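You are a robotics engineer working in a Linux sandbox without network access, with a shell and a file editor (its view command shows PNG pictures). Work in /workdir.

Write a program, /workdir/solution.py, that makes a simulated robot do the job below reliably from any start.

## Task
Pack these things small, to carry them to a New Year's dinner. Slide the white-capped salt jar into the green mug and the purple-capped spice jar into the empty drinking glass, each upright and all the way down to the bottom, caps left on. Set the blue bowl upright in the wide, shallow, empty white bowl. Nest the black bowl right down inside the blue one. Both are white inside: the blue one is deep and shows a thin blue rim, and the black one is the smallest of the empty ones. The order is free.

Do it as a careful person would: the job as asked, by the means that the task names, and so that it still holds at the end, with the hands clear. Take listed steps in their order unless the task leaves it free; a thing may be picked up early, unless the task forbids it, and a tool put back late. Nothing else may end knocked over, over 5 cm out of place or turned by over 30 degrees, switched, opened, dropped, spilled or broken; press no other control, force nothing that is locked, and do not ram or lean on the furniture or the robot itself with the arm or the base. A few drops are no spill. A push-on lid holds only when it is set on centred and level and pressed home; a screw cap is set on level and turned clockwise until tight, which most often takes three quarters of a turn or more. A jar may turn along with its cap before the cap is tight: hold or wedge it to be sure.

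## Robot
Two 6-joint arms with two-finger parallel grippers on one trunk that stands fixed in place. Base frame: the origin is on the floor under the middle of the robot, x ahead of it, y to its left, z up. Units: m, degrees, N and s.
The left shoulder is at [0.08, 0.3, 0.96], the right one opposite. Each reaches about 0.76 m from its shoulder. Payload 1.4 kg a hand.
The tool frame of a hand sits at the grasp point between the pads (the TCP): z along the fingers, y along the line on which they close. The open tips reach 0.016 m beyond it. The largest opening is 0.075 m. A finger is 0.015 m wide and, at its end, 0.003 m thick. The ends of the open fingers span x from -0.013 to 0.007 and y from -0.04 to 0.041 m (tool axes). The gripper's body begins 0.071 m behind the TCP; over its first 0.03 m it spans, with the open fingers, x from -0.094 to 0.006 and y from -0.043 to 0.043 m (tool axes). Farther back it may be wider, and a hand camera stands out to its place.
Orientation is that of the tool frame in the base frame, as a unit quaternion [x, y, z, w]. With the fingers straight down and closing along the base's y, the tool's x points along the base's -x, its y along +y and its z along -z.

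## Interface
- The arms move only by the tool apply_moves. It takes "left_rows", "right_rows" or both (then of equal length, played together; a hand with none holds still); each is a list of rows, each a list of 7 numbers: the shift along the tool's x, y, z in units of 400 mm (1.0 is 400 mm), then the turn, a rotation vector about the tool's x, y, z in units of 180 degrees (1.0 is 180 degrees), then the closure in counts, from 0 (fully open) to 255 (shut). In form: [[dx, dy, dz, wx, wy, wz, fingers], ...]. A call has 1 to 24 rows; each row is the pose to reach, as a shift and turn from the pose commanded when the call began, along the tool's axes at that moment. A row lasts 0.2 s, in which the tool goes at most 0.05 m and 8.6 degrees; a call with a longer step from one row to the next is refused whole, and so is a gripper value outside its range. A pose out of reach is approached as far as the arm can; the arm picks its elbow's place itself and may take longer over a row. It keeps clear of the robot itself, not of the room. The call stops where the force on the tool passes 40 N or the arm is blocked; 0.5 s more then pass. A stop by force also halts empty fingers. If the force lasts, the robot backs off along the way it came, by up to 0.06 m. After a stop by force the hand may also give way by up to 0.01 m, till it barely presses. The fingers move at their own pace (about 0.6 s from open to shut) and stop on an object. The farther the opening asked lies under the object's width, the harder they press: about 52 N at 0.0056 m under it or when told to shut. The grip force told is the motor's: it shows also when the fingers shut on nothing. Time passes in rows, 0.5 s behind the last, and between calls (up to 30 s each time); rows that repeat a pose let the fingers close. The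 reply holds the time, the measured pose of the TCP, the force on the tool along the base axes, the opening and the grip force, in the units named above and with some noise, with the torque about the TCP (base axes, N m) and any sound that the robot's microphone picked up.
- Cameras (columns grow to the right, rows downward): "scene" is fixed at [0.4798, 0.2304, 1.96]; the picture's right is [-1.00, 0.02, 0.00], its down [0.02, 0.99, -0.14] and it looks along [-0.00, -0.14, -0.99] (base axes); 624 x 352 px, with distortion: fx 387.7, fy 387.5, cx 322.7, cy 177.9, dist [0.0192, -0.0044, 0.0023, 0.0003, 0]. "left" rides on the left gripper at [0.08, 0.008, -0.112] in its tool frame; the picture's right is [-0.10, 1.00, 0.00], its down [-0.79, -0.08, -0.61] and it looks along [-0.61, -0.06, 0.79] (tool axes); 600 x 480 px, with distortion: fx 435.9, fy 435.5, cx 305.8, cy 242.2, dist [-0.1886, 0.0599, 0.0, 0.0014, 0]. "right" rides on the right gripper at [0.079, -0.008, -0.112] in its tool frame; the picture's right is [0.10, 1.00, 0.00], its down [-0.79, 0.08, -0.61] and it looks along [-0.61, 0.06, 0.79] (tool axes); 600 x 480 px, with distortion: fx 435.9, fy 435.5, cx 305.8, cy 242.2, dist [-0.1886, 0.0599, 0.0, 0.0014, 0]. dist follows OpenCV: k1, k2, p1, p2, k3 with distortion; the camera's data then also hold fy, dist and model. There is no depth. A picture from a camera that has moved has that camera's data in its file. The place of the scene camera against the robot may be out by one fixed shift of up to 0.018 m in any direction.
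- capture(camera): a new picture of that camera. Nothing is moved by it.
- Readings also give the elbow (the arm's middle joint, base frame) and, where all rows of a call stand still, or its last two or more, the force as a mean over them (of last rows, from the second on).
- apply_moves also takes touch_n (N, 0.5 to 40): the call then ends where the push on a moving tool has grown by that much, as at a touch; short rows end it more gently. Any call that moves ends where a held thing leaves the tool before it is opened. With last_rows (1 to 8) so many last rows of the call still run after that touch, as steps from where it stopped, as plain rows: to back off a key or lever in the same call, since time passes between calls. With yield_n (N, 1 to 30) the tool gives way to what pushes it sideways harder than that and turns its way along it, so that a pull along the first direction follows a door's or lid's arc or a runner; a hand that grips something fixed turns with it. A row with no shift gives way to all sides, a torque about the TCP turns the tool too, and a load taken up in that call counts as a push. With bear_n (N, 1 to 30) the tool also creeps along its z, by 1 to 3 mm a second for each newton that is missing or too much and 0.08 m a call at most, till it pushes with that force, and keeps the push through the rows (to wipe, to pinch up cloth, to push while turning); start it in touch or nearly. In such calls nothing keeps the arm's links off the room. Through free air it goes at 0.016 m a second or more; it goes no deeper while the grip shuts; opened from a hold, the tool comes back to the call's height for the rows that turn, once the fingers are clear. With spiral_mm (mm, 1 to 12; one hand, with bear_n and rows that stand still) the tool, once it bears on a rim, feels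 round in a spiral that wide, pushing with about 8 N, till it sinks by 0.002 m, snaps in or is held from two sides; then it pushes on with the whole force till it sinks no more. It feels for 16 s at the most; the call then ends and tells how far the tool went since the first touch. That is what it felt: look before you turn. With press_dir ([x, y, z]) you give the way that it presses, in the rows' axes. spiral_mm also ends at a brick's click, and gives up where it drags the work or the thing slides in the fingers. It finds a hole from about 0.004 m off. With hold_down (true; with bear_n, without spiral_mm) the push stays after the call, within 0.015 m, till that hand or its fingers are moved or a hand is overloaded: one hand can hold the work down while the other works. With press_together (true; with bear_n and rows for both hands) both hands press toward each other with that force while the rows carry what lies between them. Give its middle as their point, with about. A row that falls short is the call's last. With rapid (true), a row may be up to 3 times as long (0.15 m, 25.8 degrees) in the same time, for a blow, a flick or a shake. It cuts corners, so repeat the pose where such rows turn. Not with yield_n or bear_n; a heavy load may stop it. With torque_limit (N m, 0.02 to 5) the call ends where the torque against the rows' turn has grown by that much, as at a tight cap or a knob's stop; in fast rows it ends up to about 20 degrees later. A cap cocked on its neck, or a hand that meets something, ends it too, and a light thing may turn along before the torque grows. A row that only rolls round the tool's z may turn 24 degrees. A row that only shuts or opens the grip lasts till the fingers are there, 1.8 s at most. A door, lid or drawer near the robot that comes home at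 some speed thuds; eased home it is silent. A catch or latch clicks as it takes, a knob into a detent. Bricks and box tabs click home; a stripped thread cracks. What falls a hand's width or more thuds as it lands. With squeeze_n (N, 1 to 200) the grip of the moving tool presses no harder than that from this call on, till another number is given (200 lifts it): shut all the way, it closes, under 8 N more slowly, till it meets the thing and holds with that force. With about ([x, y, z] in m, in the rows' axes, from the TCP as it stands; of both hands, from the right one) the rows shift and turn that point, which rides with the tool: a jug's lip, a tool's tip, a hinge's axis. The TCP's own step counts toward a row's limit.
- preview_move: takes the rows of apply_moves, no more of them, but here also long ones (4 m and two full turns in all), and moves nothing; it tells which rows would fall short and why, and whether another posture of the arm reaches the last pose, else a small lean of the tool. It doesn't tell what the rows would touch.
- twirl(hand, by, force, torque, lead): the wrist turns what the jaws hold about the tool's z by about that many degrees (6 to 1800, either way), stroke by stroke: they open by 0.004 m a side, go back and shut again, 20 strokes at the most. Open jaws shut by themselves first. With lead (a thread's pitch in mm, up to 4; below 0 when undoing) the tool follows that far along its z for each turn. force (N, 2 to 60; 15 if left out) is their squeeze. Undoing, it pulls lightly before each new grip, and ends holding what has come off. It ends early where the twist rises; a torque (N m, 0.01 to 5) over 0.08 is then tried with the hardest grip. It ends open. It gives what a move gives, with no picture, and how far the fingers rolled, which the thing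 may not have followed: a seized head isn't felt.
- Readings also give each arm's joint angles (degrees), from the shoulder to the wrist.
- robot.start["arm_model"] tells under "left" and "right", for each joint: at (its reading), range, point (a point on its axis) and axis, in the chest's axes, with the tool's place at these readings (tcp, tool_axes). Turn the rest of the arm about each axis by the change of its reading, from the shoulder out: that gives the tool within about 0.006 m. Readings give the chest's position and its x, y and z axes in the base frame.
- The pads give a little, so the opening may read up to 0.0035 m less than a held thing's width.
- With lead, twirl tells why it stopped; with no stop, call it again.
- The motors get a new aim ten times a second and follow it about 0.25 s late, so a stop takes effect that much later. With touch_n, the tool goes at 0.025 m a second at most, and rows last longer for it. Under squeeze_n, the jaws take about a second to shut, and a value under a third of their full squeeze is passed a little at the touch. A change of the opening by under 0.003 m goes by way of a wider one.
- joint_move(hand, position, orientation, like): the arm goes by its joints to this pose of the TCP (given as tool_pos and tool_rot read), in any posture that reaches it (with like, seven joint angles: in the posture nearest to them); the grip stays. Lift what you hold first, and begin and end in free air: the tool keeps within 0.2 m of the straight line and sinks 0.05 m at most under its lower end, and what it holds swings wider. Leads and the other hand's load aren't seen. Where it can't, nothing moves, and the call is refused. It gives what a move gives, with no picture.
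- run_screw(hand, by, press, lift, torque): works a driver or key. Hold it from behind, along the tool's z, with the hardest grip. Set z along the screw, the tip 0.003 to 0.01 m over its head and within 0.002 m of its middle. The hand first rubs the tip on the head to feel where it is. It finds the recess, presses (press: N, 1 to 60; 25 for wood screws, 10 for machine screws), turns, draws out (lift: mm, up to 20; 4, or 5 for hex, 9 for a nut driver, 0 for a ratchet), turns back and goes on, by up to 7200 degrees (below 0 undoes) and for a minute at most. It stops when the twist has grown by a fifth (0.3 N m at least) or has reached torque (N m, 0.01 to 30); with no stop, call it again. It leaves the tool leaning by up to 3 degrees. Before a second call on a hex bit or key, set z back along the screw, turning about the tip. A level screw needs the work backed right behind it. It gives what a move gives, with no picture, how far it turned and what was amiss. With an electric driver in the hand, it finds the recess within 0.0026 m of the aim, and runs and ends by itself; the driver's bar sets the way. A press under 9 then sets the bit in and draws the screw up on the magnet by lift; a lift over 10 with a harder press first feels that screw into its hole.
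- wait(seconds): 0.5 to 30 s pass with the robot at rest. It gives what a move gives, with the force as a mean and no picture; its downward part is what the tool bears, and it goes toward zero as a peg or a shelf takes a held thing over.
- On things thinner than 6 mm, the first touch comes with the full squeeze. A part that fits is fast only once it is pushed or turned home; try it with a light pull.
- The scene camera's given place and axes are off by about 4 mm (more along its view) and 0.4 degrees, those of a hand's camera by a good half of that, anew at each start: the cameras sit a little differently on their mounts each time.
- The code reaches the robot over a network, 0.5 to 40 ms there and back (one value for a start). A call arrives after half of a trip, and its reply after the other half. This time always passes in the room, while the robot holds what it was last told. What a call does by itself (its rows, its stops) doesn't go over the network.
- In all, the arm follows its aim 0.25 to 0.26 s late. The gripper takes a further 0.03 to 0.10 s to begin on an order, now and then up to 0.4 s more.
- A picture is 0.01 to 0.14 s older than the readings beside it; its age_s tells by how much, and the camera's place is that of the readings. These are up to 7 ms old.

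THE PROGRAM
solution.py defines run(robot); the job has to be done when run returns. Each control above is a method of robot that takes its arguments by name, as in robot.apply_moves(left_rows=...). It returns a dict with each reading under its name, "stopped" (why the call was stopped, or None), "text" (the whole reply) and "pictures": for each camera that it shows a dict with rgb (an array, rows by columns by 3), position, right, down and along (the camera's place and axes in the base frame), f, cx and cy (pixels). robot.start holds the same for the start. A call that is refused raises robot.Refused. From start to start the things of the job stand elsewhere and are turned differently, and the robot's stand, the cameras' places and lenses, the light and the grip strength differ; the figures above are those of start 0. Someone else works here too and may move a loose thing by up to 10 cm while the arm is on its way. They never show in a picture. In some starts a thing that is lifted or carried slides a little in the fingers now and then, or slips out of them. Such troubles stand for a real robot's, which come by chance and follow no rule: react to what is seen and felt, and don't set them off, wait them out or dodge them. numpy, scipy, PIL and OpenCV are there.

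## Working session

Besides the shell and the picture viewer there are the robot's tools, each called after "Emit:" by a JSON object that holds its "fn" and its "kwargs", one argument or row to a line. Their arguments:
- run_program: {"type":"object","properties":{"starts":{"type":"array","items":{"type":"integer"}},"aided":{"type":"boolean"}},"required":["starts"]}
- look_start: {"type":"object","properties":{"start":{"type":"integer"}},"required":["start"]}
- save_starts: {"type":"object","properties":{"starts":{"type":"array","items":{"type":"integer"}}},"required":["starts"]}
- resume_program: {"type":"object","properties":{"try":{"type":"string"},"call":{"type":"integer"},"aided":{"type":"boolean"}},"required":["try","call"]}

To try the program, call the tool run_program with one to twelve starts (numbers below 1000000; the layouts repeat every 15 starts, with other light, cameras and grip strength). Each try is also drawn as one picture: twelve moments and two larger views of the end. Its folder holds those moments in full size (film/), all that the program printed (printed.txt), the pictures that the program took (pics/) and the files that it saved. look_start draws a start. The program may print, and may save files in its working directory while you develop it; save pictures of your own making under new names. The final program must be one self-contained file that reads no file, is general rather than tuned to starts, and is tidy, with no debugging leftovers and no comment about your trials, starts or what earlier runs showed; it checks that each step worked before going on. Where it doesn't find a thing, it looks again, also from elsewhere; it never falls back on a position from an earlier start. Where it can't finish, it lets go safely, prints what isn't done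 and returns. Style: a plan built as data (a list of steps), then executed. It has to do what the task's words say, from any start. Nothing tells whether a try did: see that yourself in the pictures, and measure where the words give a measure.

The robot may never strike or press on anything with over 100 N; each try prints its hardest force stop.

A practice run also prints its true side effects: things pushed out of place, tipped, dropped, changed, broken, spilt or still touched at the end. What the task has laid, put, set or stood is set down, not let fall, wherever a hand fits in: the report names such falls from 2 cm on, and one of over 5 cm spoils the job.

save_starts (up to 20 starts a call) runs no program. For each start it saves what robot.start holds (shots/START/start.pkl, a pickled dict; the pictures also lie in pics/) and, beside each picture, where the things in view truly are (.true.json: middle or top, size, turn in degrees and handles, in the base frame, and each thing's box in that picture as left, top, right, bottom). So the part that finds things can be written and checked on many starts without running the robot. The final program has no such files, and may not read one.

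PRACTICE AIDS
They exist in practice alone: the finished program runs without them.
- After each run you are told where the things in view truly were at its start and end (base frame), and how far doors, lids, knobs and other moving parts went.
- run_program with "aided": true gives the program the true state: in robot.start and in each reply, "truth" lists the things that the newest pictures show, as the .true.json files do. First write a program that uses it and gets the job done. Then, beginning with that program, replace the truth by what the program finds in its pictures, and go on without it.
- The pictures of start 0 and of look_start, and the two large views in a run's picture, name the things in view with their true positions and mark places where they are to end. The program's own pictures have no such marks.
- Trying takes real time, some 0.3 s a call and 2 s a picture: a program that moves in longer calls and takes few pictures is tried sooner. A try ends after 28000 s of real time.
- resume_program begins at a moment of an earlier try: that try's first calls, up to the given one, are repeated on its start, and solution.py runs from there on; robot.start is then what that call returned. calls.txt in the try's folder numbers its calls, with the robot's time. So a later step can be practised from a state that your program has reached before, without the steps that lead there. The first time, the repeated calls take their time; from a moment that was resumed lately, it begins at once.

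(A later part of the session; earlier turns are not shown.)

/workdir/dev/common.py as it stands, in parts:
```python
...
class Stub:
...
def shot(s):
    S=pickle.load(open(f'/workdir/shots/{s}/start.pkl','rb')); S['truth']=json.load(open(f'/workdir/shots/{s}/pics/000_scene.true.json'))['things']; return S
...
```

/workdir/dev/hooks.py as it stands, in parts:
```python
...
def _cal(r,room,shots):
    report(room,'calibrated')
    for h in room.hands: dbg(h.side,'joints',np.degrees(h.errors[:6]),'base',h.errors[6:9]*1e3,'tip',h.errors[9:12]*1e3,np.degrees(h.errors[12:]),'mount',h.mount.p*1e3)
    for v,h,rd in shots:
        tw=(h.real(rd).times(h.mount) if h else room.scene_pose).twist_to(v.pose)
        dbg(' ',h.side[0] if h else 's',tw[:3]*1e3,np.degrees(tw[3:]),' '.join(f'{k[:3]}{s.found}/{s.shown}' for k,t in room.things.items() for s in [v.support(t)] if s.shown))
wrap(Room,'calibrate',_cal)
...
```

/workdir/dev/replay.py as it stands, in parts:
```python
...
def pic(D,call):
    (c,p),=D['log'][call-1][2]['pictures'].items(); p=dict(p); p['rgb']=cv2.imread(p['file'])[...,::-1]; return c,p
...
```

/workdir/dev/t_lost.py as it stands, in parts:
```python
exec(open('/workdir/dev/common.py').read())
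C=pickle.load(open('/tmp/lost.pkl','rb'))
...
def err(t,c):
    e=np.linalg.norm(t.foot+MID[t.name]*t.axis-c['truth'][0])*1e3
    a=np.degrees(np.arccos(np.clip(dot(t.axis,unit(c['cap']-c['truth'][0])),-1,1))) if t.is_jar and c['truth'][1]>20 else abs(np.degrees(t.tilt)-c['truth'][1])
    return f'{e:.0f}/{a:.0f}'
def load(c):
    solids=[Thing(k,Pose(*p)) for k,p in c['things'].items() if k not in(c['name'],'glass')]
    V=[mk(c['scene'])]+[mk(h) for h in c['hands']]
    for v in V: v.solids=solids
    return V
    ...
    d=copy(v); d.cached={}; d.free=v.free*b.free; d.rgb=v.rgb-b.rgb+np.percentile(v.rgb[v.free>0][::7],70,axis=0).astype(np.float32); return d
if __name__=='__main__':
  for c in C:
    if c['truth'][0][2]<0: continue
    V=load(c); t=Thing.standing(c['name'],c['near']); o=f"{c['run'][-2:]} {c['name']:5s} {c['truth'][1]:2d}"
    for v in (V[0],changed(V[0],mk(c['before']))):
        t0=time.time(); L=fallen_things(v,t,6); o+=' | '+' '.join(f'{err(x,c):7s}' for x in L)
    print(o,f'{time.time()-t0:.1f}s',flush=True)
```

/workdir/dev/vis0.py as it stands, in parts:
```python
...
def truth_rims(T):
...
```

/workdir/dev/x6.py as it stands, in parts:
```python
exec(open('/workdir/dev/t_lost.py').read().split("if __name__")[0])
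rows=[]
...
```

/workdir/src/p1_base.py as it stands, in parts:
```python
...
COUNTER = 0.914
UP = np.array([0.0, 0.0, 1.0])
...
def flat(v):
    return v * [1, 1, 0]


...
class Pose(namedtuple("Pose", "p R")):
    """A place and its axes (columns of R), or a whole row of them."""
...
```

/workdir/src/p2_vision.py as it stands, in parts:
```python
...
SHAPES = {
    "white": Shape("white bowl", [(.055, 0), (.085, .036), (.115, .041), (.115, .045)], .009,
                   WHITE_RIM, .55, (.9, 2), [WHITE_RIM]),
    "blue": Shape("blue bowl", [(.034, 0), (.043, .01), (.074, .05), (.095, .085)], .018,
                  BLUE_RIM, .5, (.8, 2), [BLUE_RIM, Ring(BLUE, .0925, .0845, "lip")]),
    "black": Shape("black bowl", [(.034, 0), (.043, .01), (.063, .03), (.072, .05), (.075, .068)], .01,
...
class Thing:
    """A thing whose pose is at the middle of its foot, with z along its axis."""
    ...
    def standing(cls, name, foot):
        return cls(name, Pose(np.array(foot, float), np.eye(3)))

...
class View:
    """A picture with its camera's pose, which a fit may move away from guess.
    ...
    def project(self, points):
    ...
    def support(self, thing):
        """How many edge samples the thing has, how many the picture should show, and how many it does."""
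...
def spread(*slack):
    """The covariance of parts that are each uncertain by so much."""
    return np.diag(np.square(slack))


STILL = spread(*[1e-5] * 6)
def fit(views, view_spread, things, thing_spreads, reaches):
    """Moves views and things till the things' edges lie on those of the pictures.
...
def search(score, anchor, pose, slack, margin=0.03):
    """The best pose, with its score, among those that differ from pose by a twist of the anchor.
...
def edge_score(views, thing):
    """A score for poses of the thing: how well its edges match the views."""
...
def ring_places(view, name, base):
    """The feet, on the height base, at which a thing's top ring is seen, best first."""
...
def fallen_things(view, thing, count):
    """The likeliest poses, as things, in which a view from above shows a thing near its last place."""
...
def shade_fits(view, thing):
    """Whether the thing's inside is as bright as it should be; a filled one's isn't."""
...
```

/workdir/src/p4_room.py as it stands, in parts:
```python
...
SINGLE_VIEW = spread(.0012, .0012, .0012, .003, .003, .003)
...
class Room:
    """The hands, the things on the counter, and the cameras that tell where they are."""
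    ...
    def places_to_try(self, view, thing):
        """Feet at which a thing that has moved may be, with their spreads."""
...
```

View /workdir/view/m.png

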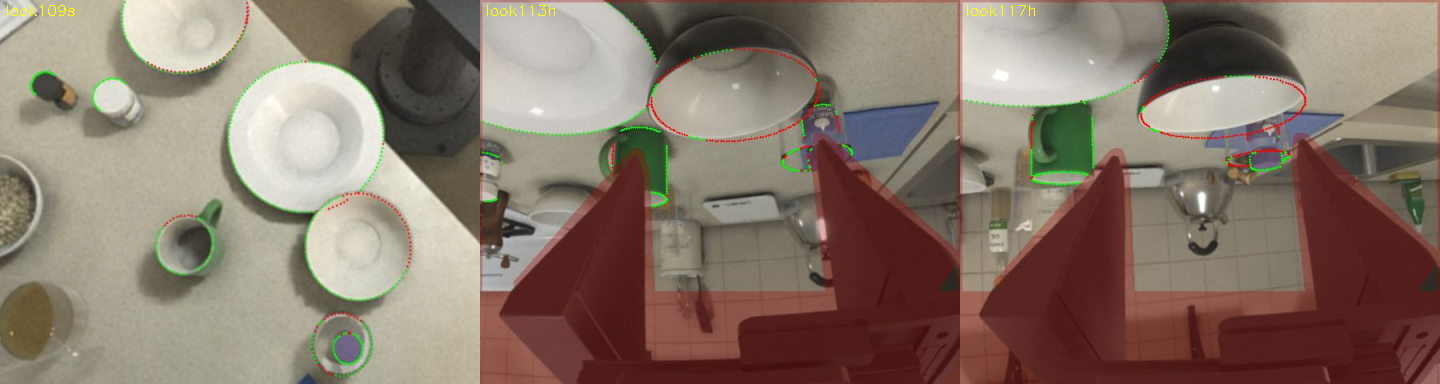

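```bash
cd /workdir && cat > dev/t_lost2.py <<'E'
exec(open('/workdir/dev/t_lost.py').read().split("if __name__")[0])
def worth(views,t):
    S=np.sum([v.support(t) for v in views],0); return S[2]/(S[1]+25)
room=Room(Stub(shot(0)))
def slack(t): return np.array([.005,.005,.001,.03,.03,.12] if t.lies else [.004,.004,.002,.03,.03,.001] if t.is_jar else [.005,.005,.007,.12,.12,.12])
for c in C:
    if c['truth'][0][2]<0: continue
    V=load(c); t=Thing.standing(c['name'],flat(c['near'])+COUNTER*UP); o=f"{c['run'][-2:]} {c['name']:5s} {c['truth'][1]:2d}"; t0=time.time()
    room.things={k:Thing(k,Pose(*p)) for k,p in c['things'].items()}; room.things[t.name]=t; room.unseen={t.name}
    T=[Thing.standing(t.name,f) for f,s in room.places_to_try(V[0],t) if np.linalg.norm(f-t.foot)<0.25]+fallen_things(V[0],t,5)
    for x in T: fit(V[:1],STILL,[x],[spread(*slack(x)*([2,2,.3,1,1,1] if x.tilt>0.1 else [3,3,.1,.1,.1,.1]))],(4,3,2))
    L=sorted(T,key=lambda x:-worth(V[:1],x)); o+=' | '+' '.join(f'{err(x,c):6s} {worth(V[:1],x):.2f}' for x in L[:3])
    for W in ([V[0],V[1]],[V[0],V[2]]):
      U=[copy(x) for x in T]
      for x in U:
        x.pose=search(edge_score(W,x),Pose((x.top+x.foot)/2,np.eye(3)),x.pose,slack(x))[0]
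        fit(W,block_diag(STILL,SINGLE_VIEW),[x],[spread(*slack(x))],(5,3,2))
        x.w=worth(W,x); x.s=[f'{s.found}/{s.shown}' for s in [v.support(x) for v in W]]
        for v in V: v.pose=v.guess
      L=sorted(U,key=lambda x:-x.w); o+=' | '+' '.join(f'{err(x,c):6s} {x.w:.2f}' for x in L[:2])+' '+' '.join(L[0].s)
    print(o,f'{time.time()-t0:.1f}s',flush=True)
E
python3 dev/t_lost2.py
```

```text
15 spice  0 | 1/0    0.66 41/70  0.28 39/70  0.26 | 1/1    0.59 8/5    0.53 42/42 59/103 | 2/2    0.71 0/1    0.70 46/48 83/109 6.2s
15 black  6 | 31/25  0.60 10/34  0.55 7/4    0.53 | 1/0    0.82 1/0    0.82 51/81 207/207 | 0/0    0.82 0/0    0.82 50/81 208/208 7.7s
15 blue  54 | 16/1   0.74 170/40 0.44 168/16 0.36 | 2/0    0.79 169/31 0.30 125/137 84/102 | 2/0    0.80 165/28 0.33 127/137 83/101 6.8s
16 spice 90 | 2/1    0.52 35/90  0.38 16/18  0.34 | 2/1    0.48 3/3    0.45 67/118 43/86 | 2/1    0.57 3/2    0.56 75/118 75/121 6.1s
16 salt  90 | 4/3    0.50 13/20  0.48 73/178 0.40 | 4/6    0.53 101/90 0.51 66/99 0/0 | 108/87 0.53 4/5    0.51 15/27 32/37 5.5s
16 black  0 | 21/21  0.61 13/37  0.56 31/32  0.55 | 1/0    0.83 1/0    0.83 49/72 203/207 | 2/0    0.84 1/0    0.84 49/72 209/209 6.0s
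16 blue   7 | 6/7    0.52 6/7    0.52 8/21   0.43 | 1/0    0.83 1/0    0.83 56/79 201/205 | 2/0    0.84 2/0    0.84 56/79 205/205 7.3s
17 spice 90 | 5/2    0.49 51/90  0.44 20/20  0.43 | 5/2    0.53 6/5    0.45 82/118 20/48 | 4/7    0.56 4/8    0.53 66/93 35/61 6.1s
17 black  1 | 3/1    0.51 14/28  0.46 28/26  0.46 | 2/0    0.84 2/0    0.84 51/75 206/206 | 1/1    0.84 2/1    0.84 49/74 208/208 6.1s
17 blue  50 | 2/0    0.67 165/25 0.37 62/7   0.33 | 1/0    0.71 54/2   0.35 88/109 90/118 | 2/0    0.69 182/9  0.30 86/108 105/143 6.4s
18 spice 90 | 2/1    0.62 43/90  0.47 17/20  0.47 | 3/2    0.62 14/22  0.37 73/93 7/10 | 2/1    0.62 27/178 0.44 71/89 31/50 5.9s
18 salt   0 | 2/0    0.54 28/70  0.29 39/70  0.25 | 2/0    0.80 196/3  0.34 29/29 76/78 | 2/0    0.79 183/4  0.29 28/28 76/79 6.2s
18 blue  39 | 17/13  0.31 79/27  0.28 241/39 0.25 | 4/1    0.60 212/37 0.37 61/110 53/56 | 21/11  0.31 226/18 0.25 42/108 17/56 5.1s
19 spice  0 | 3/0    0.54 49/70  0.27 40/70  0.26 | 3/2    0.84 3/1    0.72 29/29 107/107 | 4/2    0.63 23/1   0.37 28/28 76/111 5.8s
19 salt  90 | 4/1    0.59 20/23  0.39 38/160 0.31 | 4/1    0.55 5/3    0.54 75/99 9/30 | 4/1    0.60 5/2    0.59 75/99 0/0 6.0s
19 blue   0 | 3/0    0.56 3/0    0.56 38/59  0.53 | 3/0    0.69 3/0    0.69 75/108 155/199 | 3/0    0.83 3/0    0.82 76/108 203/205 6.7s
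21 spice  0 | 2/0    0.54 30/90  0.23 31/70  0.22 | 2/1    0.84 2/1    0.84 29/29 106/106 | 2/0    0.84 2/0    0.84 29/29 108/109 6.8s
21 salt  90 | 4/6    0.60 14/21  0.46 7/28   0.32 | 4/3    0.59 133/86 0.57 70/94 0/0 | 134/88 0.56 4/4    0.56 14/27 39/42 5.7s
21 black  1 | 30/40  0.66 13/29  0.65 2/1    0.55 | 1/0    0.84 1/0    0.84 62/85 205/206 | 1/0    0.84 1/0    0.84 61/85 207/208 6.7s
21 blue   1 | 3/0    0.63 3/0    0.63 3/0    0.63 | 3/0    0.83 3/0    0.83 85/111 197/204 | 3/0    0.82 3/0    0.82 83/111 197/205 6.7s
```

```bash
cd /workdir && cat > dev/x7.py <<'E'
exec(open('/workdir/dev/common.py').read())
D=replay.load('011_start25'); rims=truth_rims(D['start']['truth'])
for call in [i+1 for i,(n,kw,d) in enumerate(D['log']) if n=='capture' and kw['camera']=='scene'][:2]:
    v=View(replay.pic(D,call)[1]); SHAPES['mug']=SHAPES['mug']._replace(score=0.15)
    for f in ring_places(v,'mug',COUNTER)[:40]:
        if np.linalg.norm((f-rims['mug'][0])[:2])<0.03: t=Thing.standing('mug',f); print(call,f,list(map(list,ring_places(v,'mug',COUNTER))).index(list(f)),shade_fits(v,t),v.support(t))
    for sc in (.2,.22,.24,.26,.28):
        SHAPES['mug']=SHAPES['mug']._replace(score=sc); print(sc,len(ring_places(v,'mug',COUNTER)),end='; ')
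im=cv2.resize(cv2.getRectSubPix(v.rgb,(200,150),tuple(map(float,v.project(rims['mug'][0])))),None,fx=4,fy=4,interpolation=cv2.INTER_CUBIC)
cv2.imwrite('view/m.png',im[...,::-1].clip(0,255).astype(np.uint8))
E
python3 dev/x7.py; sed -n '/def colours/,/def values/p' src/p2_vision.py
```

```text
7 [ 0.75 -0.07  0.91] 0 True Support(total=46, shown=np.int64(46), found=np.int64(16))
0.2 4; 0.22 3; 0.24 1; 0.26 1; 0.28 0; 8 [ 0.75 -0.07  0.91] 0 True Support(total=46, shown=np.int64(46), found=np.int64(16))
0.2 3; 0.22 3; 0.24 2; 0.26 1; 0.28 0;     def colours(self, blur):
        """The blurred picture, scaled so that its usual colour is white."""
        if blur not in self.cached:
            usual = np.percentile(self.rgb[self.free > 0][::7], 70, axis=0) + 1
            self.cached[blur] = cv2.GaussianBlur(self.rgb / usual.astype(np.float32), (0, 0), blur)
        return self.cached[blur]

    def channel(self, cue, blur):
        if (cue, blur) not in self.cached:
            self.cached[cue, blur] = self.colours(blur) @ np.float32(cue.mix)
        return self.cached[cue, blur]

    def values(self, cue, points):
```

View /workdir/view/m.png

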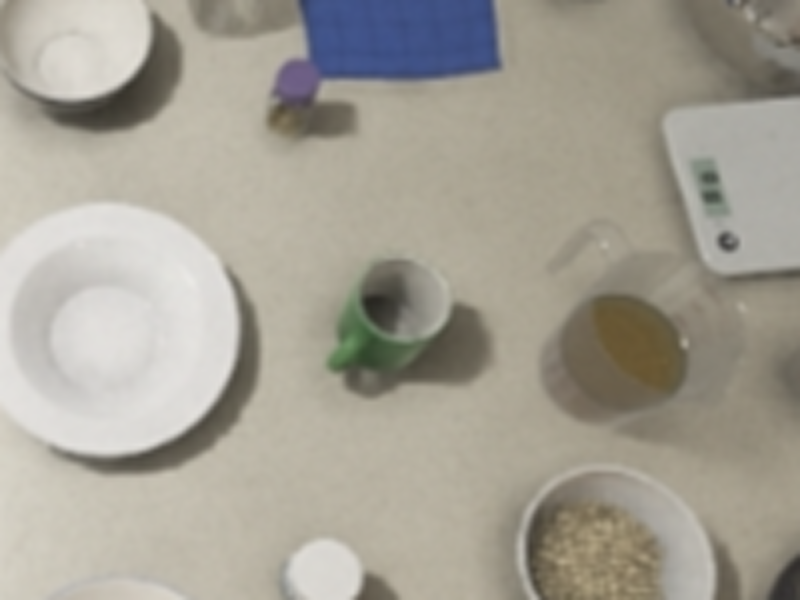

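Emit:
{"fn": "save_starts", "kwargs": {
  "starts": [25,26,27,28,29,30,31,32,33,34,35,36,37,38,39,40,41,42,43,44]
}}

```text
shots/25: start.pkl, pics/000_scene.true.json, pics/000_right.true.json, pics/000_left.true.json
shots/26: start.pkl, pics/000_scene.true.json, pics/000_right.true.json, pics/000_left.true.json
shots/27: start.pkl, pics/000_scene.true.json, pics/000_right.true.json, pics/000_left.true.json
shots/28: start.pkl, pics/000_scene.true.json, pics/000_right.true.json, pics/000_left.true.json
shots/29: start.pkl, pics/000_scene.true.json, pics/000_right.true.json, pics/000_left.true.json
shots/30: start.pkl, pics/000_scene.true.json, pics/000_right.true.json, pics/000_left.true.json
shots/31: start.pkl, pics/000_scene.true.json, pics/000_right.true.json, pics/000_left.true.json
shots/32: start.pkl, pics/000_scene.true.json, pics/000_right.true.json, pics/000_left.true.json
shots/33: start.pkl, pics/000_scene.true.json, pics/000_right.true.json, pics/000_left.true.json
shots/34: start.pkl, pics/000_scene.true.json, pics/000_right.true.json, pics/000_left.true.json
shots/35: start.pkl, pics/000_scene.true.json, pics/000_right.true.json, pics/000_left.true.json
shots/36: start.pkl, pics/000_scene.true.json, pics/000_right.true.json, pics/000_left.true.json
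shots/37: start.pkl, pics/000_scene.true.json, pics/000_right.true.json, pics/000_left.true.json
shots/38: start.pkl, pics/000_scene.true.json, pics/000_right.true.json, pics/000_left.true.json
shots/39: start.pkl, pics/000_scene.true.json, pics/000_right.true.json, pics/000_left.true.json
shots/40: start.pkl, pics/000_scene.true.json, pics/000_right.true.json, pics/000_left.true.json
shots/41: start.pkl, pics/000_scene.true.json, pics/000_right.true.json, pics/000_left.true.json
shots/42: start.pkl, pics/000_scene.true.json, pics/000_right.true.json, pics/000_left.true.json
shots/43: start.pkl, pics/000_scene.true.json, pics/000_right.true.json, pics/000_left.true.json
shots/44: start.pkl, pics/000_scene.true.json, pics/000_right.true.json, pics/000_left.true.json
```

Emit:
{"fn": "save_starts", "kwargs": {
  "starts": [45,46,47,48,49,50,51,52,53,54,55,56,57,58,59,60,61,62,63,64]
}}

```text
shots/45: start.pkl, pics/000_scene.true.json, pics/000_right.true.json, pics/000_left.true.json
shots/46: start.pkl, pics/000_scene.true.json, pics/000_right.true.json, pics/000_left.true.json
shots/47: start.pkl, pics/000_scene.true.json, pics/000_right.true.json, pics/000_left.true.json
shots/48: start.pkl, pics/000_scene.true.json, pics/000_right.true.json, pics/000_left.true.json
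shots/49: start.pkl, pics/000_scene.true.json, pics/000_right.true.json, pics/000_left.true.json
shots/50: start.pkl, pics/000_scene.true.json, pics/000_right.true.json, pics/000_left.true.json
shots/51: start.pkl, pics/000_scene.true.json, pics/000_right.true.json, pics/000_left.true.json
shots/52: start.pkl, pics/000_scene.true.json, pics/000_right.true.json, pics/000_left.true.json
shots/53: start.pkl, pics/000_scene.true.json, pics/000_right.true.json, pics/000_left.true.json
shots/54: start.pkl, pics/000_scene.true.json, pics/000_right.true.json, pics/000_left.true.json
shots/55: start.pkl, pics/000_scene.true.json, pics/000_right.true.json, pics/000_left.true.json
shots/56: start.pkl, pics/000_scene.true.json, pics/000_right.true.json, pics/000_left.true.json
shots/57: start.pkl, pics/000_scene.true.json, pics/000_right.true.json, pics/000_left.true.json
shots/58: start.pkl, pics/000_scene.true.json, pics/000_right.true.json, pics/000_left.true.json
shots/59: start.pkl, pics/000_scene.true.json, pics/000_right.true.json, pics/000_left.true.json
shots/60: start.pkl, pics/000_scene.true.json, pics/000_right.true.json, pics/000_left.true.json
shots/61: start.pkl, pics/000_scene.true.json, pics/000_right.true.json, pics/000_left.true.json
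shots/62: start.pkl, pics/000_scene.true.json, pics/000_right.true.json, pics/000_left.true.json
shots/63: start.pkl, pics/000_scene.true.json, pics/000_right.true.json, pics/000_left.true.json
shots/64: start.pkl, pics/000_scene.true.json, pics/000_right.true.json, pics/000_left.true.json
```

Emit:
{"fn": "save_starts", "kwargs": {
  "starts": [65,66,67,68,69,70,71,72,73,74,75,76,77,78,79,80,81,82,83,84]
}}

```text
shots/65: start.pkl, pics/000_scene.true.json, pics/000_right.true.json, pics/000_left.true.json
shots/66: start.pkl, pics/000_scene.true.json, pics/000_right.true.json, pics/000_left.true.json
shots/67: start.pkl, pics/000_scene.true.json, pics/000_right.true.json, pics/000_left.true.json
shots/68: start.pkl, pics/000_scene.true.json, pics/000_right.true.json, pics/000_left.true.json
shots/69: start.pkl, pics/000_scene.true.json, pics/000_right.true.json, pics/000_left.true.json
shots/70: start.pkl, pics/000_scene.true.json, pics/000_right.true.json, pics/000_left.true.json
shots/71: start.pkl, pics/000_scene.true.json, pics/000_right.true.json, pics/000_left.true.json
shots/72: start.pkl, pics/000_scene.true.json, pics/000_right.true.json, pics/000_left.true.json
shots/73: start.pkl, pics/000_scene.true.json, pics/000_right.true.json, pics/000_left.true.json
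shots/74: start.pkl, pics/000_scene.true.json, pics/000_right.true.json, pics/000_left.true.json
shots/75: start.pkl, pics/000_scene.true.json, pics/000_right.true.json, pics/000_left.true.json
shots/76: start.pkl, pics/000_scene.true.json, pics/000_right.true.json, pics/000_left.true.json
shots/77: start.pkl, pics/000_scene.true.json, pics/000_right.true.json, pics/000_left.true.json
shots/78: start.pkl, pics/000_scene.true.json, pics/000_right.true.json, pics/000_left.true.json
shots/79: start.pkl, pics/000_scene.true.json, pics/000_right.true.json, pics/000_left.true.json
shots/80: start.pkl, pics/000_scene.true.json, pics/000_right.true.json, pics/000_left.true.json
shots/81: start.pkl, pics/000_scene.true.json, pics/000_right.true.json, pics/000_left.true.json
shots/82: start.pkl, pics/000_scene.true.json, pics/000_right.true.json, pics/000_left.true.json
shots/83: start.pkl, pics/000_scene.true.json, pics/000_right.true.json, pics/000_left.true.json
shots/84: start.pkl, pics/000_scene.true.json, pics/000_right.true.json, pics/000_left.true.json
```

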